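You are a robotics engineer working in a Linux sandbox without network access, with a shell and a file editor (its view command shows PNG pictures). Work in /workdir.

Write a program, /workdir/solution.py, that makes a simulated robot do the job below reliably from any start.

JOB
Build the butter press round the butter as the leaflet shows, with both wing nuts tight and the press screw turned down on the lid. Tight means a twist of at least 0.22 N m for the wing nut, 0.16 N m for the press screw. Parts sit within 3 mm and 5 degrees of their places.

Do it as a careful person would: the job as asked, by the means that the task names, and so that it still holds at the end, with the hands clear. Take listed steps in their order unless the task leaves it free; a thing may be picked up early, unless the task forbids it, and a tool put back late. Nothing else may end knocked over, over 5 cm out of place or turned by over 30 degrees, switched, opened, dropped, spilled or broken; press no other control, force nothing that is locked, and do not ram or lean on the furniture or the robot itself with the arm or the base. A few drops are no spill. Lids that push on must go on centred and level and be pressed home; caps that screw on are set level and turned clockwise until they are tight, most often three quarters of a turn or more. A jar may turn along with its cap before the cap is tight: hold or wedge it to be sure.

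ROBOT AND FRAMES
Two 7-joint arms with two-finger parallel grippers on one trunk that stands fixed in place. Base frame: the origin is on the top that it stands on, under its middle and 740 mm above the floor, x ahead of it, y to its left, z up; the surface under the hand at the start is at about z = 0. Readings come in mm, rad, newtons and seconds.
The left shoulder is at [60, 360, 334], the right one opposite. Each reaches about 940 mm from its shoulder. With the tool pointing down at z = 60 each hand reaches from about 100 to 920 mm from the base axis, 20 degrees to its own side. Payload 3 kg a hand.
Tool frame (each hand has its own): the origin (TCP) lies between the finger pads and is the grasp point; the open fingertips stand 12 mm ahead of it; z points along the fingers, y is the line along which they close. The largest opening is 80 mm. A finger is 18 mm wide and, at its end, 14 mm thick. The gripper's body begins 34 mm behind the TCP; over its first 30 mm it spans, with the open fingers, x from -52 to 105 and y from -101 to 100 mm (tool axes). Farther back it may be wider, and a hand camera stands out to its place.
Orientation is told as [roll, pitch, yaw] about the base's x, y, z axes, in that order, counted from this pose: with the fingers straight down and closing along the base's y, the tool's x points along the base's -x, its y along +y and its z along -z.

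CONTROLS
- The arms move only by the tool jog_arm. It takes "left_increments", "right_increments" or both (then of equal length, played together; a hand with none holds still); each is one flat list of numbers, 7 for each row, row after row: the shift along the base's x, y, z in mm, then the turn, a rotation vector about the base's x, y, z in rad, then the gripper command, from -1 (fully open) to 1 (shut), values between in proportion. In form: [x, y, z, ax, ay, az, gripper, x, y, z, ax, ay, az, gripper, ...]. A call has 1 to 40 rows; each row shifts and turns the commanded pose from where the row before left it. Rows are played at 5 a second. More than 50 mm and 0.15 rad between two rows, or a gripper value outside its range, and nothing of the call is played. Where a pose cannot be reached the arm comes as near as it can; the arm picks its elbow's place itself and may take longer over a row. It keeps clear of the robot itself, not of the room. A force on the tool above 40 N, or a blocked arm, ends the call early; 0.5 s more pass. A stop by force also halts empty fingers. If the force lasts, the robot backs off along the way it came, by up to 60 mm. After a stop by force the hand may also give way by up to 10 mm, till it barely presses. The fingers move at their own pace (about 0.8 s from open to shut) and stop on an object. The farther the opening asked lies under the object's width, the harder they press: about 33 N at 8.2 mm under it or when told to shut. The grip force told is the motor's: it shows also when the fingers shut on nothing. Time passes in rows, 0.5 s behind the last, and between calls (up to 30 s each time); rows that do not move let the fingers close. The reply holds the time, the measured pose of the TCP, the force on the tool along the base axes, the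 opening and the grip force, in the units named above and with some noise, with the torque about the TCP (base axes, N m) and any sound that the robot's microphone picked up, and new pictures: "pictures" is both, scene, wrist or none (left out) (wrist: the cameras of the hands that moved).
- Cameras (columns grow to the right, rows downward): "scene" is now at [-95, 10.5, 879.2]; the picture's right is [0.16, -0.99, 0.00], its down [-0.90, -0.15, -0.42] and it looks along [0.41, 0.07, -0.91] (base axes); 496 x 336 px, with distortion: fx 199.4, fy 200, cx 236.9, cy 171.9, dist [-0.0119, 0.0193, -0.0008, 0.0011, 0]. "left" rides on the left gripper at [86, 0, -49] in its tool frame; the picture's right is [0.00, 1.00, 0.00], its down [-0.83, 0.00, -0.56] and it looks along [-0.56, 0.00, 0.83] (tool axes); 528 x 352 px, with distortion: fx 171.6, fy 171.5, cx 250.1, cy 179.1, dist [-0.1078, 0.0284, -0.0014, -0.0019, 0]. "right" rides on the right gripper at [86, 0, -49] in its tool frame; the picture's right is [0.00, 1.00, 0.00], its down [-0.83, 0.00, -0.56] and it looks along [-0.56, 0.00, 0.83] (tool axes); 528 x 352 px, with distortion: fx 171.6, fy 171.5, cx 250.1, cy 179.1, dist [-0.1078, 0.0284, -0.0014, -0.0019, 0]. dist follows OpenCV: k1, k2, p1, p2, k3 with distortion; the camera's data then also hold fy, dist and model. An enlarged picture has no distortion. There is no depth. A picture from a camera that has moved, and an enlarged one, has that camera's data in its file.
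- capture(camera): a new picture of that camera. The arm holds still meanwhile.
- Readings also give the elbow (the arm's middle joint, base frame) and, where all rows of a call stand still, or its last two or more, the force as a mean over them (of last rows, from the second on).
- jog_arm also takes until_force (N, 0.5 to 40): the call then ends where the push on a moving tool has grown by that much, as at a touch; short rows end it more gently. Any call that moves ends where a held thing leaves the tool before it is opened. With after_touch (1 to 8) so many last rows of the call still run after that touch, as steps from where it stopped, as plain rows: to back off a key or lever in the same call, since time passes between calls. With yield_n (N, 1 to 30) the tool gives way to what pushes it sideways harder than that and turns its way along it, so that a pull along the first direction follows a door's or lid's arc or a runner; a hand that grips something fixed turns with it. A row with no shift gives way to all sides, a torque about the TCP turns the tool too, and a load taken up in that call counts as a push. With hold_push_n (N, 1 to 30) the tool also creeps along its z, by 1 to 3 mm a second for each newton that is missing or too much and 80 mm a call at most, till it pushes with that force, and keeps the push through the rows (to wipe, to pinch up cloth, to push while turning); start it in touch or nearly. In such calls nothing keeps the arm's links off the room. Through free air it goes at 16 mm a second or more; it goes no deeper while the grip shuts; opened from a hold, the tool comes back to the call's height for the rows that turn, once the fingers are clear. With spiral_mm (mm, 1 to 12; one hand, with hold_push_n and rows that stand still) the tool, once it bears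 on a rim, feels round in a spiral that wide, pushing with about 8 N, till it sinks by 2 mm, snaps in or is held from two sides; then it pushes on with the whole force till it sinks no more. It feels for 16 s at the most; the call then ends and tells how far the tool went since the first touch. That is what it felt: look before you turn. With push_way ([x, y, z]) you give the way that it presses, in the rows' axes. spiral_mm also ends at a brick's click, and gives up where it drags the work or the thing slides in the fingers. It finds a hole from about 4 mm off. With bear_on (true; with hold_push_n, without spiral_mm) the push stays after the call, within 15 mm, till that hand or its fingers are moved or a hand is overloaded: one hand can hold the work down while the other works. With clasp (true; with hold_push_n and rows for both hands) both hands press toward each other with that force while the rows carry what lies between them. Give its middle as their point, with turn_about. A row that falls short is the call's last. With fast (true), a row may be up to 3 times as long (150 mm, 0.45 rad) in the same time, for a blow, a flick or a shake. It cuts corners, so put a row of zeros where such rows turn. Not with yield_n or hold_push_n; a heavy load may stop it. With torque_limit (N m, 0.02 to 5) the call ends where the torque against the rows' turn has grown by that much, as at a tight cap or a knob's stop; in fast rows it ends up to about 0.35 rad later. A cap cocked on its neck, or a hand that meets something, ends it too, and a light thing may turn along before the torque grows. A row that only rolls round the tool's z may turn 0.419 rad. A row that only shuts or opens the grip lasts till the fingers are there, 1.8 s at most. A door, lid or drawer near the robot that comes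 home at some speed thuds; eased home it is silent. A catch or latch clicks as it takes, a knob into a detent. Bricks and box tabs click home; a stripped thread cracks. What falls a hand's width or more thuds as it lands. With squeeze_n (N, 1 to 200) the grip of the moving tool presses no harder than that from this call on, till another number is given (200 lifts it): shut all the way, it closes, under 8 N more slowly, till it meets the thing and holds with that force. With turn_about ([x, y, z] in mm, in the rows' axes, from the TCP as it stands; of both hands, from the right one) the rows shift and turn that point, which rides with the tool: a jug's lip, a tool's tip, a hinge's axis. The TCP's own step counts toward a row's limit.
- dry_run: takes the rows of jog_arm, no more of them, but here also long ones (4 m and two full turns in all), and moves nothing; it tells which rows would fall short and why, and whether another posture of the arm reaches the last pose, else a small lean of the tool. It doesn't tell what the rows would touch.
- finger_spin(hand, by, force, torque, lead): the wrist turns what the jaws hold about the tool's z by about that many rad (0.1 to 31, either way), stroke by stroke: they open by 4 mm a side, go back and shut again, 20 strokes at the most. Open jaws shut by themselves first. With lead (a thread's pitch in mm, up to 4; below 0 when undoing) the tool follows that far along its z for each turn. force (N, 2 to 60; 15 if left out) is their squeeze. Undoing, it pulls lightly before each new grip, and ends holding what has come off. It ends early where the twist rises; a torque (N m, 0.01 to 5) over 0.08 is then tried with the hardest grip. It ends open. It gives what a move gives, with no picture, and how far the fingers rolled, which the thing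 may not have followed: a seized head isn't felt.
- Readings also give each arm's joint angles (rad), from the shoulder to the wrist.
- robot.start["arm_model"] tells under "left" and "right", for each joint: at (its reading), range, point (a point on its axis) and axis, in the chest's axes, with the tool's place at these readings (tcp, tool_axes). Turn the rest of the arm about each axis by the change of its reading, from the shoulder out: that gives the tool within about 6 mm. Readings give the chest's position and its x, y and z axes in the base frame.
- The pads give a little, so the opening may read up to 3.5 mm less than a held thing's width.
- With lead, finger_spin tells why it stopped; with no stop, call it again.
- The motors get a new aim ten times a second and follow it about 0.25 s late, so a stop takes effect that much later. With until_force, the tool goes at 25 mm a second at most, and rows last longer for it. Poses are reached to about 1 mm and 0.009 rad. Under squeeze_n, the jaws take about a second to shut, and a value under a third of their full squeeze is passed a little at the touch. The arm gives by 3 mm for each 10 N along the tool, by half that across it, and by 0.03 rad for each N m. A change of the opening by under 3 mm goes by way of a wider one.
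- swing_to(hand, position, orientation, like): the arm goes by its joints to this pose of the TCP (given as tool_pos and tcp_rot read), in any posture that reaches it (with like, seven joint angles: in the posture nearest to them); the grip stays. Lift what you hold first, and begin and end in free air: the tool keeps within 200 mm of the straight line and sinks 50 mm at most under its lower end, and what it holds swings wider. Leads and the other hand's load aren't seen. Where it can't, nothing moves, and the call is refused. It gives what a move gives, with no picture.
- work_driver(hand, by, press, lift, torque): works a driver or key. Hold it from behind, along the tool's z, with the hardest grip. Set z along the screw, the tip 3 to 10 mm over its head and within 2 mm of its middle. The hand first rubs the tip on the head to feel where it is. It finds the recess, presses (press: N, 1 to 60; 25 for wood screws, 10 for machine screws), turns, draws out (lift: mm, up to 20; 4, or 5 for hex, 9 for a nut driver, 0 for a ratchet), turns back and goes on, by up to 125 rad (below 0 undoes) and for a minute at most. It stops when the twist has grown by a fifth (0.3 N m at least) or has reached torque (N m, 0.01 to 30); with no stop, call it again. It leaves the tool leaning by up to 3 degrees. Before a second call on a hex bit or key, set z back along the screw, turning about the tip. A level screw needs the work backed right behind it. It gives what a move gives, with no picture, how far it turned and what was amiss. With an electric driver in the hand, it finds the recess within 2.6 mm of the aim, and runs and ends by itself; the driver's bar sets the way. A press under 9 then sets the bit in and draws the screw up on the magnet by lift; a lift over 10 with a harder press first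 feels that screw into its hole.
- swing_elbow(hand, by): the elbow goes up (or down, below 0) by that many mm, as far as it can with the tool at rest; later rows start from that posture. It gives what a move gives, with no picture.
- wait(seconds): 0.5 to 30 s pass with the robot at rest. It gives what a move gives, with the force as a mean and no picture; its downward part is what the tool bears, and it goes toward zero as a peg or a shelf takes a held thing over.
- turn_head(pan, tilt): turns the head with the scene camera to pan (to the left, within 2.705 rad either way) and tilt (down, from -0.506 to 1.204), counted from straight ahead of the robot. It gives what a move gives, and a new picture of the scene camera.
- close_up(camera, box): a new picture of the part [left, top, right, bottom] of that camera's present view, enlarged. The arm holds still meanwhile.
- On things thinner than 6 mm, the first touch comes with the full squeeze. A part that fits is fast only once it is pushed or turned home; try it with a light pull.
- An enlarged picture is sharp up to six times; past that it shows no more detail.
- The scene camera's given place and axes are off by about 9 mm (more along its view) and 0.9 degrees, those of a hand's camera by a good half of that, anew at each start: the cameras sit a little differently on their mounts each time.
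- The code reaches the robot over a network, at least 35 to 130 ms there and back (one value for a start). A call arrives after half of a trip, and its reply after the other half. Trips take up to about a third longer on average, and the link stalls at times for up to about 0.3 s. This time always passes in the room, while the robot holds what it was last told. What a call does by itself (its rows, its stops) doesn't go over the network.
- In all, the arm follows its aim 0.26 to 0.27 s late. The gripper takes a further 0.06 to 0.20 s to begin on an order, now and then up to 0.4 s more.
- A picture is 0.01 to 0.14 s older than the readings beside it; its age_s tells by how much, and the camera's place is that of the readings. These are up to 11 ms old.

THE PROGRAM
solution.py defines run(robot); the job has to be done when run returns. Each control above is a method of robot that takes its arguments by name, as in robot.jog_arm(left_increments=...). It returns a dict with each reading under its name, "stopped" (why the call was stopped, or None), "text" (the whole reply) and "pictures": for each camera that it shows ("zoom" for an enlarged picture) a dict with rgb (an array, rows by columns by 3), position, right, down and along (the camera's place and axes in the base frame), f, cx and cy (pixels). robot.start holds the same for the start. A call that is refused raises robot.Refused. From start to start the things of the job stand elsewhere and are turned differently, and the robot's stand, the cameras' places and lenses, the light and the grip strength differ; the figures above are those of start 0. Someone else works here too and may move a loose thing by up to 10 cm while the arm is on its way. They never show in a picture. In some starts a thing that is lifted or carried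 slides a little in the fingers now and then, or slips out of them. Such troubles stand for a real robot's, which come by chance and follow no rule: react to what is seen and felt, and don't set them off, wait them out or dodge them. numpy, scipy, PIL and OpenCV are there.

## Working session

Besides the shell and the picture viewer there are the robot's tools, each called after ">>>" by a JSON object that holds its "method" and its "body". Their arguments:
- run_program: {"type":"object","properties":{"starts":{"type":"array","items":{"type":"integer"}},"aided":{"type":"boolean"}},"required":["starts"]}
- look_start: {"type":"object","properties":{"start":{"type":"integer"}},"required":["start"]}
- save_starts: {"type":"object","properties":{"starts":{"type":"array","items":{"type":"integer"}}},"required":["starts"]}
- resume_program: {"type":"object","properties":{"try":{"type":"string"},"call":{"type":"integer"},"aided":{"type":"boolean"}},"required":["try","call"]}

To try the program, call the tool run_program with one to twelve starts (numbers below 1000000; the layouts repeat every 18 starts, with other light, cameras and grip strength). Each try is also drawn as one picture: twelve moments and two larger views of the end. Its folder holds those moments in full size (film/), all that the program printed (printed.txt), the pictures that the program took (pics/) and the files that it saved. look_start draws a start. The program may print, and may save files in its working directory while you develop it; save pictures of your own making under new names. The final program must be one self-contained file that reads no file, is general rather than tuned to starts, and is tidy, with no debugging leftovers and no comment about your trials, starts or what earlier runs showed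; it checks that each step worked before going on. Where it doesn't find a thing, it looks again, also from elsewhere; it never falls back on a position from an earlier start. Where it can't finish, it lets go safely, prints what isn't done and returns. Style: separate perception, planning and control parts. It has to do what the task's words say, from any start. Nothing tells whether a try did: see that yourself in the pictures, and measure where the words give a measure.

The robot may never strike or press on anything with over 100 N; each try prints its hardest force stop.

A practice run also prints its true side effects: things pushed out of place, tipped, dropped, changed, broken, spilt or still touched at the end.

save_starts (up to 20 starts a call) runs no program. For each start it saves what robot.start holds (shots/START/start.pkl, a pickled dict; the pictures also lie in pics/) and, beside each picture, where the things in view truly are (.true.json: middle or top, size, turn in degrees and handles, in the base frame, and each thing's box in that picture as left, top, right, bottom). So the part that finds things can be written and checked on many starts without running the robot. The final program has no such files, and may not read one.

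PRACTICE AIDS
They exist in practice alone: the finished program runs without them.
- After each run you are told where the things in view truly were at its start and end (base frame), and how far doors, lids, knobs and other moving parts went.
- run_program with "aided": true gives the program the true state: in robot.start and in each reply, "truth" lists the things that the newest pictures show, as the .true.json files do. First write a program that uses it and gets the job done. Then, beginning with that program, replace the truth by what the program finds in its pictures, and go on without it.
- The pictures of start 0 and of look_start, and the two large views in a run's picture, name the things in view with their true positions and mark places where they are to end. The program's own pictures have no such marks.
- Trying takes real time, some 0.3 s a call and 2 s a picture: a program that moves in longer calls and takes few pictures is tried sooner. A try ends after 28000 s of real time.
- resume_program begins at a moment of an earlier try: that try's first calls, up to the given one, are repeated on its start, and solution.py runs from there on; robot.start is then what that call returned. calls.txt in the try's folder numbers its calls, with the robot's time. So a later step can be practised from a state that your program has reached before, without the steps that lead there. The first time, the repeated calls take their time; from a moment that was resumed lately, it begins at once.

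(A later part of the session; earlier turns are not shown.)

```bash
cd /workdir && cat src/c_perception.py
```

```text
# ======================================================================================
# Perception
# ======================================================================================

# How far a fit may shift and turn a standing thing, and, in the tool's axes, a held one.
ON_TABLE = np.array([8, 8, 0, 0, 0, 0.15])
FIRMLY_HELD = np.array([0.7, 0.4, 0.3, 0.003, 0.005, 0.005])
LOOSELY_HELD = np.array([0.4, 0.4, 3, 0.003, 0.07, 0.005])


class View:
    """An undistorted picture; mount corrects the camera's stated pose."""

    def __init__(self, picture, mount, fingers=()):
        self.image = cv2.GaussianBlur(picture["rgb"].astype(np.float32), (0, 0), 0.8)
        self.focal = picture["f"]
        self.middle = np.array([picture["cx"], picture["cy"]]) - 0.5
        self.stated = shift(*picture["position"])
        axes = np.array([picture["right"], picture["down"], picture["along"]]).T
        self.stated[:3, :3] = Rotation.from_matrix(axes).as_matrix()
        self.mount, self.fingers = mount, list(fingers)

    @property
    def pose(self):
        return self.stated @ self.mount.pose

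    @property
    def eye(self):
        return self.pose[:3, 3]

    def project(self, points):
        local = apply(inverse(self.pose), points)
        return local[..., :2] / local[..., 2:].clip(min=1) * self.focal + self.middle

    def shows(self, points, scene=(), border=4):
        """Which points lie in the picture with nothing in front of them."""
        pixels = self.project(points)
        shown = ((pixels > border) & (pixels < np.array(self.image.shape[1::-1]) - 1 - border)).all(1)
        for things, shrink in (scene, 0.2), (self.fingers, -1.5):
            for thing in things:
                local = inverse(thing.pose)
                shown[shown] = ~thing.shape.blocks(apply(local, self.eye), apply(local, points[shown]), shrink)
        return shown

    def colours(self):
        """Redness, blueness and brightness of each pixel against the mat, which is the least red thing."""
        red, green, blue = np.log(self.image + 8).transpose(2, 0, 1)
        colours = np.dstack([red - green, blue - green, green])
        return colours - np.median(colours[red - green < np.percentile(red - green, 40)], axis=0)


def sample(image, pixels):
    pixels = (pixels if pixels.ndim > 2 else pixels[None]).astype(np.float32)
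    return cv2.remap(image, pixels, None, cv2.INTER_LINEAR, borderMode=cv2.BORDER_REPLICATE)


def likeness(colours, colour):
    return np.exp(-0.5 * (((colours - colour[0]) / colour[1]) ** 2).sum(-1)).astype(np.float32)


class EdgeMatch:
    """The visible edge points of a thing, and the edges that a view shows across each of them."""

    def __init__(self, view, thing, scene, reach):
        self.view, self.thing = view, thing
        points, tangents = thing.shape.edges_from(apply(inverse(thing.pose), view.eye))
        shown = view.shows(apply(thing.pose, points), [thing] + [other for other in scene if other is not thing])
        self.points = points[shown]
        self.pixels = view.project(apply(thing.pose, self.points))
        along = unit(view.project(apply(thing.pose, self.points + 0.1 * tangents[shown])) - self.pixels)
        rays = unit(self.points - apply(inverse(thing.pose), view.eye))
        self.lengths = np.linalg.norm(np.cross(rays, tangents[shown]), axis=1)      # 0 for an edge seen end-on
        self.normals = along[:, ::-1] * [1, -1]
        self.scale = view.focal / max(norm(thing.centre() - view.eye), 70)      # pixels to a mm
        self.blur = np.hypot(0.6, 0.3 * self.scale)
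        if len(self.points):
            self._search(along, min(reach * self.scale, 40) + 3 * self.blur + 2)

    def _search(self, along, reach):
        steps = np.arange(-np.ceil(reach), np.ceil(reach) + 0.1, 0.5)
        across = self.pixels[:, None] + steps[:, None] * self.normals[:, None]
        profile = np.mean([sample(self.view.image, across + k * along[:, None]) for k in (-2, 0, 2)], axis=0)
        slope = np.linalg.norm(profile[:, 2:] - profile[:, :-2], axis=2)
        before, peak, after = slope[:, :-2], slope[:, 1:-1], slope[:, 2:]
        contrast = (peak / (0.035 * profile[:, 2:-2].mean(2) + 2.5)) ** 2
        self.strengths = contrast / (1 + contrast) * ((peak > before) & (peak >= after))
        self.offsets = steps[2:-2] + 0.25 * (before - after) / np.minimum(before - 2 * peak + after, -1e-6)

    def errors(self, spread):
        """For each point the way to its likeliest edge, in pixels, and how well that edge agrees."""
        moved = self.view.project(apply(self.thing.pose, self.points)) - self.pixels
        gaps = self.offsets - (moved * self.normals).sum(1)[:, None]
        agreement = self.strengths * np.exp(-0.5 * (gaps / spread) ** 2)
        best = np.arange(len(gaps)), agreement.argmax(1)
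        return gaps[best], agreement[best]

    def jacobian(self, frame):
        """How the points move across their edges when they are shifted and turned in a frame."""
        points, camera = apply(self.thing.pose, self.points), self.view.pose
        local = apply(inverse(camera), points)
        depthwise = -(self.normals * local[:, :2]).sum(1) / local[:, 2]
        pull = np.c_[self.normals, depthwise] * (self.view.focal / local[:, 2:]) @ camera[:3, :3].T
        return np.c_[pull @ frame[:3, :3], np.cross(points - frame[:3, 3], pull) @ frame[:3, :3]]


def match_edges(views, things, scene, reach):
    matches = [EdgeMatch(view, thing, scene, reach) for view in views for thing in things]
    return [match for match in matches if len(match.points) >= 8]


def agreement(views, thing, scene):
    """How well the views show the thing's edges where its pose puts them, from 0 to 1."""
    matches = match_edges(views, [thing], scene, 0)
    return sum(m.errors(1.3 * m.blur)[1] @ m.lengths for m in matches) / (sum(m.lengths.sum() for m in matches) + 1e-6)


def fit(views, things, loose, scene, reach=4.0, pivot=shift()):
    """Lays the things' edges on those in the views by changing the poses in loose.

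    loose maps things and camera mounts to the shifts and turns that they are allowed about
    the pivot, a frame in their own axes. reach is how far, in mm, the edges may be off.
    """
    slots = {item: slice(6 * k, 6 * k + 6) for k, item in enumerate(loose)}
    stiffness = 1 / np.concatenate(list(loose.values())).clip(min=1e-6) ** 2
    change = np.zeros(len(stiffness))
    for off in np.geomspace(reach, 0.2, 3 + int(reach > 3) + int(reach > 8)):
        matches = match_edges(views, things, scene, 1.5 * off)
        for narrowing in 0.9, 0.7, 0.5, 0.4:
            normal, pull = np.diag(stiffness), -stiffness * change
            for match in matches:
                spread = np.hypot(1.3 * match.blur, narrowing * off * match.scale)
                gaps, weights = match.errors(spread)
                rows = np.zeros((len(gaps), len(change)))
                if match.thing in slots:
                    rows[:, slots[match.thing]] = match.jacobian(match.thing.pose @ pivot)
                if match.view.mount in slots:
                    rows[:, slots[match.view.mount]] = -match.jacobian(match.view.pose @ pivot)
                weighted = rows.T * weights * match.lengths / (2 * spread) ** 2
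                normal, pull = normal + weighted @ rows, pull + weighted @ gaps
            step = np.linalg.solve(normal, pull)
            change += step
            for item, slot in slots.items():
                item.pose = item.pose @ pivot @ advance(shift(), step[slot]) @ inverse(pivot)


class PlanView:
    """A view redrawn as seen from straight above, one map for each height, to search things in."""

    CELL, DIRECTIONS = 2.0, 12
    REGION = (0, 740), (-620, 700)

    def __init__(self, view):
        self.view, self.colours, self.maps = view, view.colours(), {}
        cells = np.stack(np.meshgrid(*(np.arange(*ends, 10.0) for ends in self.REGION), [0.0]), -1).reshape(-1, 3)
        cells = cells[view.shows(cells), :2]
        axes = [np.arange(low, high, self.CELL) for low, high in zip(cells.min(0) - 10, cells.max(0) + 10)]
        self.grid = np.stack(np.meshgrid(*axes, indexing="ij"), -1)
        self.free = None
        self.claim([])

    def claim(self, things, margin=-1.5):
        """Leaves only those pixels free that neither the fingers nor these things cover."""
        self.free = np.pad(np.ones(np.subtract(self.colours.shape[:2], 4), np.float32), 2)
        for thing in things + self.view.fingers:
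            for low, high in thing.shape.hull_boxes():
                corners = apply(thing.pose, list(itertools.product(*zip(low - margin, high + margin))))
                cv2.fillConvexPoly(self.free, cv2.convexHull(self.view.project(corners).round().astype(np.int32)), 0)

    def redraw(self, image, height):
        return sample(image, self.view.project(np.dstack([self.grid, np.full(self.grid.shape[:2], height)])))

    def colour_map(self, colour, height):
        return self.redraw(likeness(self.colours, colour) * self.free, height)

    def edge_maps(self, height):
        """For each direction, how surely an edge that runs that way passes through each cell."""
        if height not in self.maps:
            image = self.redraw(np.log(self.view.image + 20), height)
            x, y = (cv2.Sobel(image, cv2.CV_32F, *order) / 8 for order in ((0, 1), (1, 0)))
            xx, xy, yy = (x * x).sum(2), (x * y).sum(2), (y * y).sum(2)
            ways = np.linspace(0, 2 * np.pi, self.DIRECTIONS, endpoint=False, dtype=np.float32)[:, None, None]
            along = (xx + yy) / 2 + (xx - yy) / 2 * np.cos(ways) + xy * np.sin(ways)
            self.maps[height] = (xx + yy - along) / (xx + yy + 5 * along + 0.04 ** 2)
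        return self.maps[height]

    def gather(self, maps, layers, cells, points):
        """For each cell the mean over points, counted from that cell, each read from its layer of maps."""
        strides = [maps.shape[2], 1]
        offsets = layers * maps[0].size + np.round(points[:, :2] / self.CELL).astype(int) @ strides
        return maps.take(offsets[:, None] + cells @ strides, mode="clip").mean(0)

    def guesses(self, kind, count):
        """The likeliest poses of a standing thing of this kind, by its upper edges and its colours."""
        shape = kind.shape
        upper = (np.abs(shape.tangents[:, 2]) < 0.8) & ~shape.blocks(1e5 * UP, shape.points)
        upper &= shape.points[:, 2] > min(height for *_, height in kind.patches) - 3
        chosen = np.flatnonzero(upper)[::max(1, upper.sum() // 50)]
        points, slants = shape.points[chosen], np.arctan2(shape.tangents[chosen, 1], shape.tangents[chosen, 0])
        heights, levels = np.unique(kind.foot + 2 * np.round(points[:, 2] / 2), return_inverse=True)
        edges = np.concatenate([self.edge_maps(height) for height in heights])
        tints = np.array([self.colour_map(colour, kind.foot + height) for colour, *_, height in kind.patches])
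        spots = np.array([(x, y, k) for k, (_, xs, ys, _) in enumerate(kind.patches) for x in xs for y in ys])
        cells = np.argwhere(cv2.blur(tints.max(0), (15, 15)) > 0.04)
        best, best_yaw = np.zeros((2, *self.grid.shape[:2]), np.float32)
        steps = int(kind.period * np.hypot(*points[:, :2].T).max() / 3.5) + 1
        for yaw in np.linspace(0, min(kind.period, np.pi), steps, endpoint=False):
            tint = self.gather(tints, spots[:, 2], cells, apply(turn(z=yaw), spots))
            likely = cells[tint > 0.15]
            ways = np.round((slants + yaw) / np.pi * self.DIRECTIONS).astype(int) % self.DIRECTIONS
            score = self.gather(edges, levels * self.DIRECTIONS + ways, likely, apply(turn(z=yaw), points))
            score *= tint[tint > 0.15] ** 0.4
            better = score > best[tuple(likely.T)]
            best[tuple(likely[better].T)], best_yaw[tuple(likely[better].T)] = score[better], yaw
        peaks = map(tuple, np.argwhere((best == cv2.dilate(best, np.ones((7, 7)))) & (best > 0.2)))
        peaks = sorted(peaks, key=lambda cell: -best[cell])[:count]
        return [shift(*self.grid[cell], kind.foot) @ turn(z=best_yaw[cell]) for cell in peaks]

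    def tint(self, thing):
        """How well the thing's spots have their colours, from 0 to 1."""
        values = []
        for colour, xs, ys, height in thing.kind.patches:
            pixels = self.view.project(apply(thing.pose, list(itertools.product(xs, ys, [height]))))
            values.append(np.mean(likeness(sample(self.colours, pixels), colour) * sample(self.free, pixels)))
        return float(np.prod(values) ** (1 / len(values)))

    def outlines(self, mask, least):
        """The table points of each patch of a mask that has at least so many square mm."""
        count, labels = cv2.connectedComponents(cv2.morphologyEx(mask.astype(np.uint8), cv2.MORPH_OPEN, np.ones((2, 2))))
        patches = (self.grid[labels == label] for label in range(1, count))
        return [patch for patch in patches if len(patch) * self.CELL ** 2 > least]

    def leaflets(self):
        """The white sheets that lean away from the robot, found by their edges on the table."""
        found = []
        for patch in self.outlines(self.colour_map(WHITE, 0) > 0.25, 2000):
            ys, first = np.unique(patch[:, 1], return_index=True)
            xs = patch[first, 0]
            slants = np.linspace(-0.4, 0.4, 81)
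            gaps = xs - slants[:, None] * ys
            fronts = np.percentile(gaps, 25, axis=1)
            on_edge = np.abs(gaps - fronts[:, None]) < 3
            k = on_edge.sum(1).argmax()
            low, high = ys[on_edge[k]][[0, -1]]
            if on_edge[k].sum() * self.CELL > 130 and xs.min() > 300:
                middle = (low + high) / 2
                pose = shift(fronts[k] + slants[k] * middle - 1, middle) @ turn(z=-slants[k]) @ turn(y=LEAFLET_LEAN)
                found.append(Thing("leaflet", Shape().solid((0, 60), span((high - low) / 2 + 2), (0, 300)), pose))
        return found

    def clutter(self, known):
        """Whatever is neither mat nor a known thing, as boxes to keep clear of."""
        self.claim(known, margin=8)
        redness, blueness, brightness = self.colours.transpose(2, 0, 1)
        foreign = redness + 0.15 * brightness.clip(-0.3, 0.5) > 0.14
        found = []
        for patch in self.outlines(self.redraw(foreign * self.free, 0) > 0.5, 500):
            middle, size, degrees = cv2.minAreaRect(patch.astype(np.float32))
            shape = Shape().solid(span(size[0] / 2), span(size[1] / 2), (0, CLUTTER_HEIGHT))
            found.append(Thing("clutter", shape, shift(*middle) @ turn(z=np.radians(degrees))))
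        return found


def best_fit(views, thing, scene, play, starts, pivot=shift()):
    """Fits the thing from several starting poses, keeps the best, and tells how well it agrees."""
    trials, others = [thing.at(pose) for pose in starts], [other for other in scene if other is not thing]
    for trial in trials:
        fit(views, [trial], {trial: play}, others, pivot=pivot)
    scores = [agreement(views, trial, others) for trial in trials]
    thing.pose = trials[int(np.argmax(scores))].pose
    return max(scores)


def settle(views, thing, scene, reach=0):
    """Fits a standing thing that may be so far off, both ways round if they differ."""
    steps = np.arange(-reach, reach + 1, 5)
    starts = [thing.pose @ shift(x, y) @ turn(z=yaw) for x in steps for y in steps
              for yaw in ([0, np.pi] if thing.kind.period > np.pi else [0])]
    return best_fit(views, thing, scene, ON_TABLE * [1, 1, 1, 1, 1, thing.kind.period > 0], starts)


def fit_held(view, part, scene, tool, evidence):
    """Fits a held part. It is taken to sit as it was gripped, unless a slid pose agrees better by so much."""
    held, slid = inverse(tool) @ part.pose, part.at(part.pose)
    spin = [0, 0, 0, 0, 0, 0.2 * (part.name in ("lid", "nut"))]      # these are held by a round stem
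    starts = [tool @ shift(z=z) @ turn(y=tilt) @ held for z in (0, 4) for tilt in (-0.07, 0, 0.07)]
    others = [thing for thing in scene if thing is not part]
    firm = best_fit([view], part, others, FIRMLY_HELD + spin, [tool @ shift(x) @ held for x in (0, -1, 1)], inverse(held))
    loose = best_fit([view], slid, others, LOOSELY_HELD + spin, starts, inverse(held))
    if loose > firm + .06: note('  held', firm, loose, loose > firm + evidence, difference(held, inverse(tool) @ slid.pose))  # DEBUG
    if loose > firm + evidence:
        part.pose = slid.pose
    return max(firm, loose)


def overlaps(thing, scene):
    """Whether the thing's middle lies within another part of the kit, other than its holder."""
    for other in scene:
        if other.kind and other.name != thing.kind.holder:
            middle, corners = apply(inverse(other.pose), thing.centre()), other.shape.corners()
            if (middle > corners.min(0) - 3).all() and (middle < corners.max(0) + 3).all():
                return True
    return False


def rate(plan, thing, scene):
    """Fits the thing to a plan's view, and tells how surely it stands there."""
    shown = plan.view.shows(apply(thing.pose, thing.shape.points)).mean()
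    if shown < 0.6 or plan.tint(thing) < 0.05:
        return 0.0
    return settle([plan.view], thing, scene) * plan.tint(thing) ** 0.3 * shown


def still_there(plans, thing, scene):
    others = [other for other in scene if other is not thing and other.kind]
    trials = [(plan, thing.at(thing.pose)) for plan in plans]
    score, trial = max(((rate(plan, trial, others), trial) for plan, trial in trials), key=lambda pair: pair[0])
    note('  still', score, trial)  # DEBUG
    thing.pose = trial.pose
    return score > 0.5


def detect(plans, name, scene, least=0.45):
    """A thing of this kind that is not in the scene yet, or None. Its holder is searched first."""
    kind = KINDS[name]
    holders = [thing for thing in scene if thing.name == kind.holder]
    sockets = [holder.pose @ turn(z=yaw) @ shift(*socket, kind.foot)
               for holder in holders for yaw in (0, np.pi) for socket in kind.sockets]
    for plan in plans:
        plan.claim([thing for thing in scene if thing not in holders])
    for anywhere, least in (False, 0.3), (True, least):
        rated = []
        for plan in plans:
            for pose in plan.guesses(kind, 3) if anywhere else sockets:
                thing = Thing(name, kind.shape, pose, kind)
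                rated.append((rate(plan, thing, scene), thing))
        rated = [(score, thing) for score, thing in rated if not overlaps(thing, scene)]
        score, thing = max(rated, key=lambda pair: pair[0], default=(0, None))
        note('detect', name, anywhere, sorted([r[0] for r in rated])[::-1][:4])  # DEBUG
        if score > least:
            return thing
    return None
```

```bash
cd /workdir && cat src/d_planning.py
```

```text
# ======================================================================================
# Planning
# ======================================================================================

READY_HEIGHT = 330.0    # an empty hand swings from place to place at this height
LOOK_HEIGHT = 70.0      # the hand looks at a part from this far above its grasp
HOVER_HEIGHT = 9.0      # and at the seat with the part this far above all that it could touch
RELEASE_GAP = 7.0       # how much wider than a part the fingers open to let it go
TURNING_OPENING = 56.0  # they open this far to pass round a wing nut or the knob
EASY, FAIR, DESPERATE = 6, 12, 25       # costs of plans
ROW = 40.0, 0.13        # the longest shift and turn of one row
WORK_AREA = (100, 600), (-420, 540)     # where parts may be set down
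MOULD = Shape().solid(span(80), span(50), (TOP, RIM + 20))
TRUNK = Thing("trunk", Shape().cylinder(0, 0, 40, (0, 900))
              .cylinder(60, 360, 52, (0, 420)).cylinder(60, -360, 52, (0, 420)))
WALL = Thing("wall", Shape().solid((700, 900), span(1500), (0, 900)))       # behind the leaflets
ARM_FEET = Thing("feet", Shape().solid((-100, 140), (260, 460), (0, 60)).solid((-100, 140), (-460, -260), (0, 60)))


@dataclass(eq=False)
class Grip:
    """A way to hold a part, or to set the fingertips on top of it in order to drag it along."""
    width: float            # its thickness between the pads
    floor: float            # the height on it down to which the fingertips may reach
    depth: float            # how far it must rise from where it stands, and the fingers over it
    headings: tuple         # of the hand; at zero the fingers close along the part's y
    offsets: tuple = (0,)
    tilts: tuple = (0,)
    gap: float = 16         # how much wider than the part the fingers open to take it
    squeeze: float = 200
    drags: bool = False

    @property
    def opening(self):
        return self.width + self.gap

    def grasps(self):
        """Tool poses in the part's frame, each with a cost that favours the upright and central ones."""
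        for yaw, offset, tilt in itertools.product(self.headings, self.offsets, self.tilts):
            height = self.floor + 12 * np.cos(tilt) + 9.5 * abs(np.sin(tilt))
            yield abs(offset - 8 * tilt) / 12 + 3 * abs(tilt), turn(z=yaw) @ shift(offset, 0, height) @ turn(y=tilt) @ DOWN

    def upright_grasps(self):
        cheapest = min(cost for cost, _ in self.grasps())
        return [grasp for cost, grasp in self.grasps() if cost < cheapest + 0.01][:4]


@dataclass(eq=False)
class Step:
    """One step of the leaflet: where its parts go on the board, and how they are handled."""
    name: str
    seats: list
    entry: float            # how far over its seat the part comes clear
    grip: Grip
    aside: tuple = None     # the grips for moving it to a handier spot first
    push: float = 12
    lead_in: float = None   # how far over its seat it meets what guides it, if that is less than entry
    thread: float = 0       # how far over its seat a threaded part comes to rest when it is set on
    pitch: float = 0
    torque: float = 0       # what it is tightened to

    def __post_init__(self):
        self.lead_in = self.lead_in or self.entry
        self.aside = (self.grip,) if self.aside is None else self.aside

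    def goals(self, press, seats):
        """The poses in which the part fills one of the seats."""
        period = np.pi / 4 if self.thread else KINDS[self.name].period
        return [press.pose @ seat @ turn(z=yaw) for seat in seats for yaw in np.arange(0, 6.2, period)]


ALONG, ACROSS, AROUND = (0, np.pi), span(np.pi / 2), tuple(np.arange(12) * np.pi / 6)
TILTS = 0, 0.15, 0.3, 0.45, 0.6, 0.75
BAR_GRIP = Grip(34, 8.5, 18, ALONG, range(-75, 76, 15), (0, 0.25, 0.5), gap=9)
STEPS = {step.name: step for step in [
    Step("plate", [shift(z=TOP - 6)], 6, Grip(53, 8.5, 15, ALONG, (-20, -10, 0, 10, 20), TILTS[:5]), push=8,
         aside=(Grip(14, 18, 10, AROUND, (0, -14), gap=0, drags=True), Grip(53, 4, 18, ALONG, (-20, 0, 20), TILTS[:4]))),
    Step("butter", [shift(z=TOP + 12)], 2, Grip(48, 14, 30, ALONG, (-20, -10, 0, 10), TILTS[:5], squeeze=14),
         aside=(Grip(48, 14, 30, ALONG, (-10, 0, 10, 20, 30), TILTS + (0.85,), squeeze=14),), push=3),
    Step("side", [shift(0, -34.5, TOP - 10), shift(0, 34.5, TOP - 10) @ turn(z=np.pi)], 64,
         Grip(14, 64.5, 18, ALONG, (0,), TILTS[:4]), lead_in=10),
    Step("end", [shift(x, 0, TOP) for x in span(56.5)], 64, Grip(13, 54.5, 22, ACROSS, (0, 5, 10, 15, 20), TILTS[2:5])),
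    Step("clamp", [shift(x, 0, RIM - 29) for x in span(70.5)], 29,
         Grip(13, 29.8, 12, ACROSS, (15, 20, 25, 30, 35), TILTS[:5]),
         aside=(Grip(13, 28, 14, ACROSS, (-20, 0, 20, 40), TILTS),)),
    Step("lid", [shift(z=RIM - 12)], 14, Grip(24, 16, 22, AROUND, (0,), TILTS[:4]), push=6,
         aside=(Grip(24, 16, 22, AROUND, (0,), TILTS),)),
    Step("crossbar", [shift(z=SHOULDER)], 32, BAR_GRIP,
         aside=(Grip(54, 20, 10, ACROSS, (0,), (0, -0.15), gap=0, drags=True), BAR_GRIP)),
    Step("nut", [shift(x, 0, SHOULDER + 20) for x in span(POST)], 12, Grip(17, 1.5, 25, ALONG),
         aside=(Grip(17, 1.5, 25, ALONG, (0,), TILTS + (0.85,)), Grip(41, 4, 22, ACROSS, (0,), TILTS + (0.85,))),
         push=4, thread=7.5, pitch=1.25, torque=0.32),
    Step("screw", [shift(z=RIM + 22)], 36, Grip(40.5, 53, 22, AROUND[::3]), aside=(),
         push=4, thread=17, pitch=4, torque=0.26),
]}


def raised(pose, height):
    return shift(z=height) @ pose


def camera_over(target, distance, yaw, pitch, camera):
    """The tool pose from which a hand's camera, whose pose in the tool is given, looks at a point."""
    pose = turn(z=yaw) @ turn(y=pitch) @ DOWN
    return shift(*(target - apply(pose @ camera, [0, 0, distance]))) @ pose


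def hand_heading(tool):
    return float(np.arctan2(-tool[0, 1], tool[1, 1]))


def path(start, end, extra_turns=0, row=ROW, eased=True):
    """Row by row from one tool pose to another; the heading changes the short way, plus whole turns."""
    spin = wrap(hand_heading(end) - hand_heading(start)) + 2 * np.pi * extra_turns
    tip = rotation_vector(inverse(turn(z=spin) @ start) @ end)
    way = end[:3, 3] - start[:3, 3]
    length = max(norm(way) / row[0], (np.hypot(spin, norm(tip)) + abs(tip[2])) / row[1], 1e-3)
    shares = np.linspace(0, 1, int(np.ceil(length * (1.57 if eased else 1))) + 1)[1:]
    poses = []
    for share in (1 - np.cos(np.pi * shares)) / 2 if eased else shares:
        poses.append(turn(z=share * spin) @ start @ turn(*share * tip))
        poses[-1][:3, 3] = start[:3, 3] + share * way
    return poses


def stroke(start, axis, angle, drop=0.0, row=0.13):
    """Row by row a turn about an upright axis through a point, sinking evenly by drop."""
    shares = np.linspace(0, 1, int(np.ceil(abs(angle) / row)) + 1)[1:]
    return [raised(turn_about(axis, share * angle) @ start, -share * drop) for share in shares]


class Obstacles:
    """Things as oriented boxes, to measure how far something keeps from them."""

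    def __init__(self, things):
        self.kit = [thing for thing in things if thing is not TRUNK]
        boxes = [thing.shape.hull_boxes() for thing in things]
        self.centres = np.vstack([apply(thing.pose, box.mean(1)) for thing, box in zip(things, boxes)])
        self.halves = np.vstack([(box[:, 1] - box[:, 0]) / 2 for box in boxes])
        self.axes = np.vstack([[thing.pose[:3, :3].T] * len(box) for thing, box in zip(things, boxes)])

    def clearance(self, shape, pose):
        """A lower bound on the gap, by separating axes; below zero they overlap."""
        boxes, own = shape.hull_boxes(), pose[:3, :3].T
        crossed = np.cross(own[None, :, None], self.axes[:, None]).reshape(-1, 9, 3)
        ways = unit(np.concatenate([np.broadcast_to(own, self.axes.shape), self.axes, crossed], axis=1))
        apart = np.abs(ways @ apply(pose, boxes.mean(1)).T - ways @ self.centres[:, :, None])
        apart -= np.abs(ways @ own.T) @ (boxes[:, 1] - boxes[:, 0]).T / 2
        apart -= np.abs(ways @ self.axes.transpose(0, 2, 1)) @ self.halves[:, :, None]
        return float(np.where(np.abs(ways).sum(2, keepdims=True) > 0.5, apart, -np.inf).max(1).min())


def is_clear(poses, loads, obstacles, gap=14):
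    """loads are the shapes that move with the tool, each with its pose in the tool's frame."""
    return all(obstacles.clearance(shape, pose @ place) > gap for pose in poses for shape, place in loads)


@dataclass
class Route:
    """Tool poses row by row, the joint angles at their end, and the least room that the joints had."""
    poses: list
    joints: np.ndarray
    room: float = np.inf


class Arm:
    """The kinematics of one arm."""

    ROOM = 0.1          # how far, in rad, moves should keep from the joints' ends
    STRETCHED = 0.55    # joint 4 when the arm is as good as straight
    WRIST = 210, 88     # from the TCP back to the last link, and from there across to the wrist
    FOLDED = 240        # the wrist keeps this far from the shoulder where it has the choice

    def __init__(self, model, chest):
        self.zero, self.limits = np.array(model["at"]), np.array(model["range"], float)
        self.limits[3, 0] = self.STRETCHED
        self.points, self.axes = np.array(model["point"]) + chest, unit(np.array(model["axis"]))
        self.tool = shift(*np.add(model["tcp"], chest))
        self.tool[:3, :3] = Rotation.from_matrix(np.transpose(model["tool_axes"])).as_matrix()
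        self.neighbour = self.points[0] * [1, -1, 1]        # the other shoulder
        self.descents = {}

    def chain(self, joints):
        """The tool's pose, and a point and the direction of each joint's axis."""
        links = np.tile(np.eye(4), (7, 1, 1))
        links[:, :3, :3] = Rotation.from_rotvec(self.axes * (joints - self.zero)[:, None]).as_matrix()
        links[:, :3, 3] = self.points - np.einsum("kij,kj->ki", links[:, :3, :3], self.points)
        links = np.array(list(itertools.accumulate(links, np.matmul)))
        points = np.einsum("kij,kj->ki", links[:, :3, :3], self.points) + links[:, :3, 3]
        return links[-1] @ self.tool, points, np.einsum("kij,kj->ki", links[:, :3, :3], self.axes)

    def forward(self, joints):
        """The tool's pose, and its Jacobian."""
        pose, points, axes = self.chain(joints)
        return pose, np.hstack([np.cross(axes, pose[:3, 3] - points), axes]).T

    def forearm(self, joints):
        """The pose at the wrist whose y is the axis of joint 6 and whose z points along the forearm."""
        _, points, axes = self.chain(joints)
        pose, along = shift(*points[5]), axes[4] * np.sign(axes[4] @ (points[5] - points[3]))
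        pose[:3, :3] = np.transpose([np.cross(axes[5], along), axes[5], along])
        return pose

    def follow(self, route, poses):
        """The route carried on through these poses with the least joint motion; joints rest at their ends."""
        joints, room, weights = route.joints, route.room, np.array([1, 1, 1, 300, 300, 300])
        for target in poses + poses[-1:]:
            pose, jacobian = self.forward(joints)
            jacobian, error = jacobian * weights[:, None], difference(pose, target) * weights
            step, free = np.zeros(7), np.ones(7, bool)
            for _ in range(2):
                part = jacobian * free
                wish = joints + step + part.T @ np.linalg.solve(part @ part.T + 25 * np.eye(6), error - jacobian @ step)
                step, free = wish.clip(*self.limits.T) - joints, wish == wish.clip(*self.limits.T)
                if free.all():
                    break
            joints = joints + step
            room = min(room, (np.abs(self.limits.T - joints).min(0) * [1, 1, 1, 2, 1, 1, 0.6]).min())
            if norm(error - jacobian @ step) > 3 or np.abs(step).max() > 0.6:
                return Route(route.poses + poses, joints, -1)
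        return Route(route.poses + poses, joints, room)

    def posture(self, pose):
        """A route that consists of this pose alone, reached with the elbow straight up."""
        way = pose[:3, 3] - self.points[0]
        joints = np.array([self.axes[0, 2] * np.arctan2(way[1], way[0]), 0, 0, 1.9, 0, 1.2, 0])
        spin = np.sign(self.axes[6, 2]) * (hand_heading(pose) - hand_heading(self.forward(joints)[0]))
        joints[6] = self.limits[6].mean() + wrap(spin - self.limits[6].mean())
        route = self.follow(Route([], joints), path(self.forward(joints)[0], pose, row=(70, 0.3), eased=False))
        return Route([pose], route.joints, route.room)

    def fold(self, pose):
        """How far the wrist is from the shoulder."""
        way = apply(inverse(pose), self.points[0]) + [0, 0, self.WRIST[0]]
        return np.hypot(way[2], np.hypot(*way[:2]) - self.WRIST[1])

    def berth(self, pose):
        """How much nearer the hand may come to the other arm's column, which is wider at the top."""
        gap = np.linalg.norm(apply(pose, HAND_OUTLINE)[:, :2] - self.neighbour[:2], axis=1).min()
        return gap - np.interp(pose[2, 3], (110, 210), (98, 150))

    def outward(self, pose, least=FOLDED):
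        """The pose moved, if need be, till the arm need not fold too much and keeps clear of the other."""
        for _ in range(8):
            lack, source = max((least - self.fold(pose), self.points[0]), (-self.berth(pose), self.neighbour),
                               key=lambda pair: pair[0])
            if lack < 0.3:
                break
            pose = shift(*lack * unit((pose[:3, 3] - source) * [1, 1, 0])) @ pose
        return pose

    def leg(self, start, end, extra_turns=0):
        """A path that bends round the shoulder where the straight one would come too near it."""
        least, poses = min(self.FOLDED, self.fold(start), self.fold(end)), [start]
        for pose in path(start, end, extra_turns):
            bent = self.outward(pose, least)
            too_far = norm(bent[:3, 3] - poses[-1][:3, 3]) > ROW[0] + 5
            poses += path(poses[-1], bent, eased=False) if too_far else [bent]
        return poses[1:]

    def through(self, route, waypoints):
        """The route carried on through waypoints, turning whichever way round the wrist can."""
        for end in waypoints:
            start = route.poses[-1]
            if route.room < 0 or np.allclose(start, end, atol=1e-4):
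                continue
            options = [self.follow(route, self.leg(start, end))]
            wrist = options[0].joints[6] - self.limits[6].mean()
            if abs(wrist) > np.ptp(self.limits[6]) / 2 - 3 * self.ROOM:
                options.append(self.follow(route, self.leg(start, end, -np.sign(wrist * self.axes[6, 2]))))
            route = max(options, key=lambda option: option.room)
        return route

    def over(self, pose, height):
        return self.outward(raised(pose, height - pose[2, 3]))

    def ready(self, pose):
        """High above a pose, but well in front of the trunk and the shoulders."""
        return self.over(shift(max(380 - pose[0, 3], 0)) @ pose, READY_HEIGHT)

    def round_shoulder(self, start, end):
        """The stops that divide a wide swing round the shoulder into short ones."""
        shoulder = self.points[0] * [1, 1, 0]
        first, last = (np.arctan2(pose[1, 3] - shoulder[1], pose[0, 3] - shoulder[0]) for pose in (start, end))
        ways = np.linspace(first, last, int(abs(last - first) / 1.3) + 2)[1:-1]
        return [shift(*shoulder) @ turn(z=way) @ shift(480, 0, 420) @ DOWN for way in ways]

    def way_down(self, pose, depth):
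        """Waypoints from the ready pose: above all things, where the hand looks, and plumb down to the pose."""
        look = self.outward(raised(pose, max(LOOK_HEIGHT, depth)))
        return [self.over(pose, max(look[2, 3], 210)), look, raised(pose, depth), pose]

    def leeway(self, pose, depth):
        """A quick test: by how much the pose is neither too near a shoulder nor too far from its own."""
        above = raised(pose, depth)
        return min(735 - self.fold(pose), self.fold(above) - 195, 1.5 * self.berth(above))

    def descent(self, pose, depth):
        key = (pose.round(3) + 0).tobytes(), depth
        if key not in self.descents:
            self.descents[key] = (self.through(self.posture(self.ready(pose)), self.way_down(pose, depth))
                                  if self.leeway(pose, depth) > 0 else Route([pose], self.zero, -1))
        return self.descents[key]

    def reluctance(self, pose):
        """A cost that leaves each side of the table to its own arm, and keeps the hand from the other's foot."""
        return -pose[1, 3] / self.points[0, 1] + (max(45 - self.berth(pose), 0) / 14) ** 2

    def transit(self, route, end, loads, obstacles):
        """The route carried on to a pose: up, across at a clear height, and down; or None."""
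        start = route.poses[-1]
        lowest = max(start[2, 3], end[2, 3])
        for by_middle in False, True:
            levels = (level for level in np.arange(lowest, max(lowest, 340) + 1, 20)
                      if is_clear(self.crossing(start, end, level, by_middle, row=(50, 0.6)), loads, obstacles))
            for level in itertools.islice(levels, 3):
                over = self.crossing(start, end, level, by_middle, row=(np.inf, np.inf))
                climb = self.through(route, over[:1])
                across = self.through(climb, over[1:])
                whole = self.through(across, [end])
                stretches = ((whole.poses[len(route.poses):len(climb.poses)], 1),
                             (whole.poses[len(climb.poses):len(across.poses):2], 10),
                             (whole.poses[len(across.poses):], 1))
                if whole.room >= 0 and all(is_clear(poses, loads, obstacles, gap) for poses, gap in stretches):
                    return whole
        return None

    def crossing(self, start, end, level, by_middle, row):
        """Poses on a level way from above one pose to above another; the hand may turn over the table's middle."""
        over = [self.over(start, level), self.over(end, level)]
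        if by_middle:
            over[1:1] = [shift(400, 0, level) @ shift(*-pose[:3, 3]) @ pose for pose in over]
        return over[:1] + [pose for a, b in zip(over, over[1:]) for pose in path(a, b, row=row, eased=False)]


@dataclass(eq=False)
class Plan:
    """Which hand takes which part how, and to which pose."""
    cost: float
    hand: "Hand"
    part: Thing
    grip: Grip
    grasp: np.ndarray       # the tool in the part's frame
    goal: np.ndarray        # the part in the base frame
    step: Step = None       # None if the part only goes aside
    route: Route = None     # from the ready pose to the goal
    crossing: list = None   # the stretch of it from above the part to above the goal
    held: np.ndarray = None     # once it is taken: the part in the tool's frame
    origin: np.ndarray = None   # and where it stood

    @property
    def hover(self):
        """How far over its goal the part is brought."""
        return HOVER_HEIGHT + (self.step.entry if self.step else 0)

    def posture(self):
        """What the plans have in common that take a part with the arm in much the same way."""
        return self.hand, *(self.part.pose[:2, 3] / 20).round(), *self.grasp[:3, :3].round(2).flat

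    def pull(self):
        """Row by row the fingers drag the part to its goal."""
        return path(self.part.pose @ self.grasp, self.goal @ self.grasp, row=(5, 0.04), eased=False)


def crowding(tool, opening, obstacles):
    """What it costs that the hand comes near other things in this pose."""
    body = obstacles.clearance(HAND_BODY, tool)
    fingers = obstacles.clearance(finger_shape(opening), tool) if body > 2.5 else 0
    return np.inf if fingers < 0.3 else (max(13 - body, 0) / 4) ** 2 + max(2.5 - fingers, 0) ** 2 / 2


def plan_route(plan, obstacles):
    """The whole way of a plan from the ready pose to the part's goal, or None."""
    arm, grip, pick, place = plan.hand.arm, plan.grip, plan.part.pose @ plan.grasp, plan.goal @ plan.grasp
    route, empty = arm.descent(pick, grip.depth), [(hand_shape(grip.opening), shift())]
    if route.room < 0:
        return None
    loads = [(hand_shape(grip.width), shift()), (plan.part.shape, inverse(plan.grasp))]
    if grip.drags:
        whole = arm.follow(route, plan.pull())
        if not is_clear(plan.pull()[::-2], loads, obstacles, min(obstacles.clearance(loads[1][0], plan.part.pose), 2) - 0.1):
            return None
    else:
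        arrival = arm.descent(place, plan.hover)
        if arrival.room >= 0 and plan.step and plan.step.thread:
            arrival = arm.follow(arrival, stroke(place, plan.goal[:3, 3], -np.pi - 0.3, row=0.4))
        if arrival.room < 0:
            return None
        lifted = arm.through(route, [raised(pick, grip.depth)])
        across = arm.transit(lifted, raised(place, plan.hover), loads, obstacles)
        plan.crossing = across and across.poses[len(lifted.poses) - 1:]
        whole = across and arm.through(across, [place])
    if not whole or whole.room < 0 or not is_clear(route.poses[::2], empty, obstacles, gap=-0.5):
        return None
    forearms = [arm.forearm(route.joints), arm.forearm(whole.joints)]
    return whole if is_clear(forearms, [(FOREARM, shift())], Obstacles(obstacles.kit), gap=4) else None


def plan_moves(grip, parts, goals, hands, scene, step=None, dearest=25):
    """Ways to bring one of the parts to one of the goals, which come with costs; the best first.

    The costly tests are put off till a plan is the cheapest one left.
    """
    def rate_goal(plan):
        return crowding(plan.goal @ plan.grasp, grip.width + RELEASE_GAP, obstacles[plan.part])

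    def rate_route(plan):
        plan.route = plan_route(plan, obstacles[plan.part])
        if not plan.route:
            return np.inf
        return 4 * max(1 - plan.route.room / Arm.ROOM, 0) + max(len(plan.route.poses) - 70, 0) / 40

    queue, obstacles = [], {part: Obstacles([thing for thing in scene if thing is not part]) for part in parts}
    for part, hand, (cost, grasp) in itertools.product(parts, hands, grip.grasps()):
        pick = part.pose @ grasp
        if hand.arm.leeway(pick, grip.depth) > 0:
            cost += hand.arm.reluctance(pick) + crowding(pick, grip.opening, obstacles[part])
            for extra, goal in goals if cost < dearest else []:
                total = cost + extra + abs(wrap(heading(goal) - heading(part.pose))) / 6
                plan = Plan(total, hand, part, grip, grasp, goal, step)
                queue.append((total, len(queue), plan, [rate_route, rate_goal]))
    heapq.heapify(queue)
    while queue and queue[0][0] < dearest:
        _, number, plan, tests = heapq.heappop(queue)
        if tests:
            plan.cost += tests.pop()(plan)
            heapq.heappush(queue, (plan.cost, number, plan, tests))
        else:
            yield plan


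def plan_fittings(step, parts, goals, hands, scene, dearest):
    return plan_moves(step.grip, parts, [(0, goal) for goal in goals], hands, scene, step, dearest)


def awkwardness(grip, pose, hands, obstacles):
    """A quick estimate of what it costs to take a part that stands in this pose with an upright hand."""
    costs = []
    for grasp in grip.upright_grasps:
        tool = pose @ grasp
        cost = min(hand.arm.reluctance(tool) + (max(70 - hand.arm.leeway(tool, grip.depth), 0) / 20) ** 2 for hand in hands)
        costs.append(cost + crowding(tool, grip.opening + 2, obstacles) if cost < FAIR else np.inf)
    return min(costs)


def handy_spots(step, part, hands, scene, dragged, count=60):
    """Poses on the table, each with a cost, where the part stands free and is easier to take."""
    obstacles, spots, (low, high) = Obstacles(scene), [], np.array(WORK_AREA).T
    if dragged:
        grid = itertools.product(*(np.arange(-99, 100, 9) + at for at in part.pose[:2, 3]), (0, -0.15, 0.15, -0.4, 0.4))
    else:
        grid = itertools.product(*(np.arange(*ends, 24) for ends in WORK_AREA), (0, -0.2, 0.2, -0.8, 0.8, -1.6, 1.6))
    for x, y, yaw in grid:
        pose = shift(x, y) @ turn(z=heading(part.pose) + yaw)
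        distance = norm((pose - part.pose)[:2, 3])
        corners = apply(pose, part.shape.corners())[:, :2]
        if (corners > low).all() and (corners < high).all() and distance < 420:
            gap = obstacles.clearance(part.shape, pose)
            if gap > 3:
                cost = awkwardness(step.grip, pose, hands, obstacles) + max(20 - gap, 0) / 8
                spots.append((cost + distance / 80, pose))
    chosen, dearest = [], min(awkwardness(step.grip, part.pose, hands, obstacles) + 2, FAIR)
    for cost, pose in sorted(spots, key=lambda pair: pair[0]):
        if cost < dearest and len(chosen) < count and all(norm((pose - other) @ [40, 0, 0, 1]) > 25 for _, other in chosen):
            chosen.append((cost, pose))
    return chosen


def plan_detours(step, part, goals, hands, scene, later=()):
    """Ways to move a part aside to where a hand can take it on to a goal, also with the later things about.

    A part that must not touch the table is set down askew on its seat instead.
    """
    future, plans, served = [thing for thing in scene if thing is not part] + list(later), [], {}
    for dragged, grips in itertools.groupby(step.aside, key=lambda grip: grip.drags):
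        spots = ([(abs(yaw) + abs(x) / 25, goal @ shift(x) @ turn(z=yaw)) for goal in goals
                  for x in (-25, 0, 25) for yaw in (-0.8, -0.55, 0, 0.55, 0.8)] if step.name == "butter"
                 else handy_spots(step, part, hands, future, dragged))
        plans += [plan_moves(grip, [part], spots, hands, scene, dearest=DESPERATE) for grip in grips]
    for plan in heapq.merge(*plans, key=lambda plan: plan.cost):
        if id(plan.goal) not in served:
            moved = part.at(plan.goal)
            served[id(plan.goal)] = next(plan_fittings(step, [moved], goals, hands, future + [moved], FAIR), None)
        if served[id(plan.goal)]:
            yield plan
```

```bash
cd /workdir && cat src/e_control.py
```

```text
# ======================================================================================
# Control
# ======================================================================================

class Trouble(Exception):
    """A step did not go as planned; it may be tried again."""


class Blocked(Trouble):
    """The arm did not get where it was sent."""


class Dropped(Trouble):
    """The held part left the fingers."""


class Hand:
    """One arm with its gripper and its camera.

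    The robot takes steps, not poses, so aim keeps count of the pose that the hand was last sent to.
    A stop makes that count unsure; doubt is its variance, against that of the hand's arrivals.
    """

    def __init__(self, robot, side):
        self.robot, self.side, self.sign = robot, side, 1 if side == "left" else -1
        self.arm = Arm(robot.start["arm_model"][side], np.array(robot.start["chest position"]))
        self.read(robot.start)
        self.aim, self.doubt, self.opening = self.pose, 1.0, 80.0
        self.mount = Thing("camera mount", None)
        self.lens = robot.start["pictures"][side]
        self.camera = inverse(self.pose) @ View(self.lens, self.mount).stated
        self.front = shift(480, self.sign * 300, 400) @ DOWN
        self.rest = shift(-60, self.sign * 880, 420) @ turn(z=self.sign * 1.8) @ DOWN

    def read(self, reply):
        self.pose = shift(*reply[f"{self.side}_tool_pos"])
        self.pose[:3, :3] = Rotation.from_euler("xyz", reply[f"{self.side}_tcp_rot"]).as_matrix() @ DOWN[:3, :3]
        self.joints = np.array(reply[f"{self.side}_joint angles"])
        self.width = reply[f"{self.side}_grip_width"]
        self.force = np.array(reply[f"{self.side}_force"])
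        self.torque = np.array(reply[f"{self.side}_ft_torque"])

    def here(self):
        return Route([self.aim], self.joints)

    def increments(self, poses):
        rows = [[*difference(a, b), 1 - self.opening / 40] for a, b in zip([self.aim] + poses, poses)]
        return {f"{self.side}_increments": np.ravel(rows).tolist()}

    def can_follow(self, route):
        """Asks the robot whether it could go this way."""
        poses = route.poses[::-int(np.ceil(len(route.poses) / 40))][::-1]
        try:
            text = self.robot.dry_run(**self.increments(poses))["text"]
        except self.robot.Refused:
            return True     # too long to be asked in one piece; each move is still checked as it ends
        note('dry', text[:200] if "every row" not in text else 'ok')  # DEBUG
        return "every row is in reach" in text

    def lose_count(self):
        self.aim, self.doubt = self.pose, 6.0

    def play(self, poses, **options):
        """Goes through the poses, one a row. Tells why the move was stopped, or None."""
        for first in range(0, len(poses), 40):
            batch = poses[first:first + 40]
            try:
                reply = self.robot.jog_arm(**self.increments(batch), **options)
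            except self.robot.Refused as refusal:
                raise Trouble(f"a move was refused ({refusal})") from None
            self.read(reply)
            self.aim = batch[-1]
            self.reply = reply  # DEBUG
            if reply["stopped"]:
                "row's line" in reply["stopped"] or note('stop', reply["stopped"], self.pose[:3, 3], self.force, self.torque)  # DEBUG
                self.lose_count()
                if "left the tool" in reply["stopped"]:
                    raise Dropped("the part slipped out of the fingers")
                return reply["stopped"]
        return None

    def travel(self, poses):
        """A move through free air, which must arrive. Where it arrives sets the aim right."""
        for _ in range(2):
            end = poses[-1]
            if self.play(poses + [end]):
                raise Blocked("the hand met something on its way")
            error, trust = difference(end, self.pose), self.doubt / (self.doubt + 1)
            if norm(error[:3]) > 3 or norm(error[3:]) > .02: note('off', error, self.doubt, self.joints)  # DEBUG
            if norm(error[:3]) > 12 or norm(error[3:]) > 0.1:
                self.lose_count()
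                raise Blocked("the arm fell short")
            if norm(error[:3]) > 3.5 or norm(error[3:]) > 0.025:
                trust = 0.85
            self.aim, self.doubt = advance(end, trust * error), trust + 0.02
            if trust * norm(error[:3]) < 1:
                return
            poses = path(self.aim, end)

    def go(self, pose):
        self.travel(path(self.aim, pose))

    def go_by(self, *waypoints):
        """Goes through waypoints, bending round the shoulder and turning the way that the wrist can."""
        self.travel(self.arm.through(self.here(), waypoints).poses[1:] or [self.aim])

    def try_swing(self, pose):
        angles = Rotation.from_matrix((pose @ DOWN)[:3, :3]).as_euler("xyz")
        try:
            reply = self.robot.swing_to(hand=self.side, position=pose[:3, 3].tolist(), orientation=angles.tolist(),
                                        like=self.arm.posture(pose).joints.tolist())
        except self.robot.Refused:
            note('refused', self.side, self.pose[:3, 3], pose[:3, 3])  # DEBUG
            return False
        self.read(reply)
        self.aim, self.doubt = pose, 0.2
        if np.abs(self.joints - self.arm.posture(pose).joints).max() > .3: note('swing', self.side, difference(self.pose, pose), self.joints - self.arm.posture(pose).joints)  # DEBUG
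        if reply["stopped"]:
            note('swing stopped', reply["stopped"], self.pose[:3, 3], self.joints)  # DEBUG
            self.lose_count()
            raise Blocked("the hand met something on its way")
        return True

    def withdraw(self):
        """Takes the hand up to where it can swing; if the other arm is in the way, it first draws back from it."""
        for _ in range(4):
            try:
                return self.go_by(self.arm.over(self.aim, max(self.aim[2, 3], 210)), self.arm.ready(self.aim))
            except Blocked:
                self.play(path(self.aim, shift(*35 * unit((self.front - self.aim)[:2, 3])) @ self.aim))
        raise Blocked("the arm is stuck")

    def swing(self, pose):
        """Takes the empty hand to a pose high up, with the arm in its usual posture; tells whether it could."""
        if self.pose[2, 3] < READY_HEIGHT - 10:
            self.withdraw()
        for stop in self.arm.round_shoulder(self.aim, pose):
            self.try_swing(stop)
        return self.try_swing(pose) or self.try_swing(self.front) and self.try_swing(pose)

    def retire(self):
        """Takes the hand out of the other one's way."""
        if norm(self.pose[:3, 3] - self.rest[:3, 3]) > 20:
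            self.swing(self.rest)

    def touch(self, pose, force, row=4.0):
        """Goes slowly and straight toward a pose; tells whether it met something on the way."""
        start, way, doubt = self.aim, difference(self.aim, pose), self.doubt
        stopped = self.play(path(start, pose, row=(row, 0.05), eased=False), until_force=force)
        if stopped and "on the row's line" in stopped:
            on_line = advance(start, way * (difference(start, self.pose)[:3] @ way[:3]) / (way[:3] @ way[:3]))
            if norm(difference(on_line, self.pose)[:3]) < 2:
                self.aim, self.doubt = on_line, doubt + 1
        return bool(stopped)

    def bear(self, poses, force):
        """Goes through the poses while the fingertips keep pressing on what is under them."""
        self.play([self.aim] * 3 + poses, hold_push_n=force, push_way=[0, 0, -1])
        self.lose_count()

    def rise(self, height):
        """Goes gently straight up."""
        self.travel(path(self.aim, raised(self.aim, height), row=(8, 0.1)))

    def set_opening(self, opening, **options):
        self.opening = float(np.clip(opening, 0, 80))
        if self.play([self.aim], **options):
            self.play([self.aim], **options)

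    def twist(self, axis, drop, torque, row):
        """Turns half a turn clockwise about an upright axis; tells whether it ended early, at this torque.

        Once the work resists, the hand goes on by small steps and measures at rest.
        """
        start = self.aim
        if not self.play(stroke(start, axis, -np.pi, drop, row), torque_limit=torque / 2):
            return False
        done = np.pi / 2 - wrap(hand_heading(self.aim) - hand_heading(start) + np.pi / 2)
        for _ in np.arange(done, np.pi + 0.25, 0.04):
            self.play(stroke(self.aim, axis, -0.04) * 3)
            note('  creep', wrap(hand_heading(self.pose) - hand_heading(start)), self.torque, self.force, self.width)  # DEBUG
            if self.torque[2] > torque:
                return True
        return False

    def look(self, points):
        """An undistorted close-up that shows the points as large as can be."""
        local = apply(inverse(self.pose @ self.camera), points)
        rays = (local[:, :2] / local[:, 2:].clip(min=1)).clip(-1.6, 1.6)
        square = (rays ** 2).sum(1, keepdims=True).clip(max=2.5)
        k1, k2 = self.lens["dist"][:2]
        pixels = rays * (1 + k1 * square + k2 * square ** 2) * self.lens["f"] + [self.lens["cx"], self.lens["cy"]]
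        whole = np.array(self.lens["rgb"].shape[1::-1], float)
        low, high = pixels.min(0).clip(0, whole), pixels.max(0).clip(0, whole)
        size = whole * np.clip(((high - low) / whole).max(), 1 / 6, 1)
        corner = ((low + high - size) / 2).clip(0, whole - size)
        reply = self.robot.close_up(camera=self.side, box=np.r_[corner, corner + size].round().astype(int).tolist())
        fingers = Thing("fingers", visible_hand(self.width), self.pose)
        return View(reply["pictures"]["zoom"], self.mount, [fingers])
```

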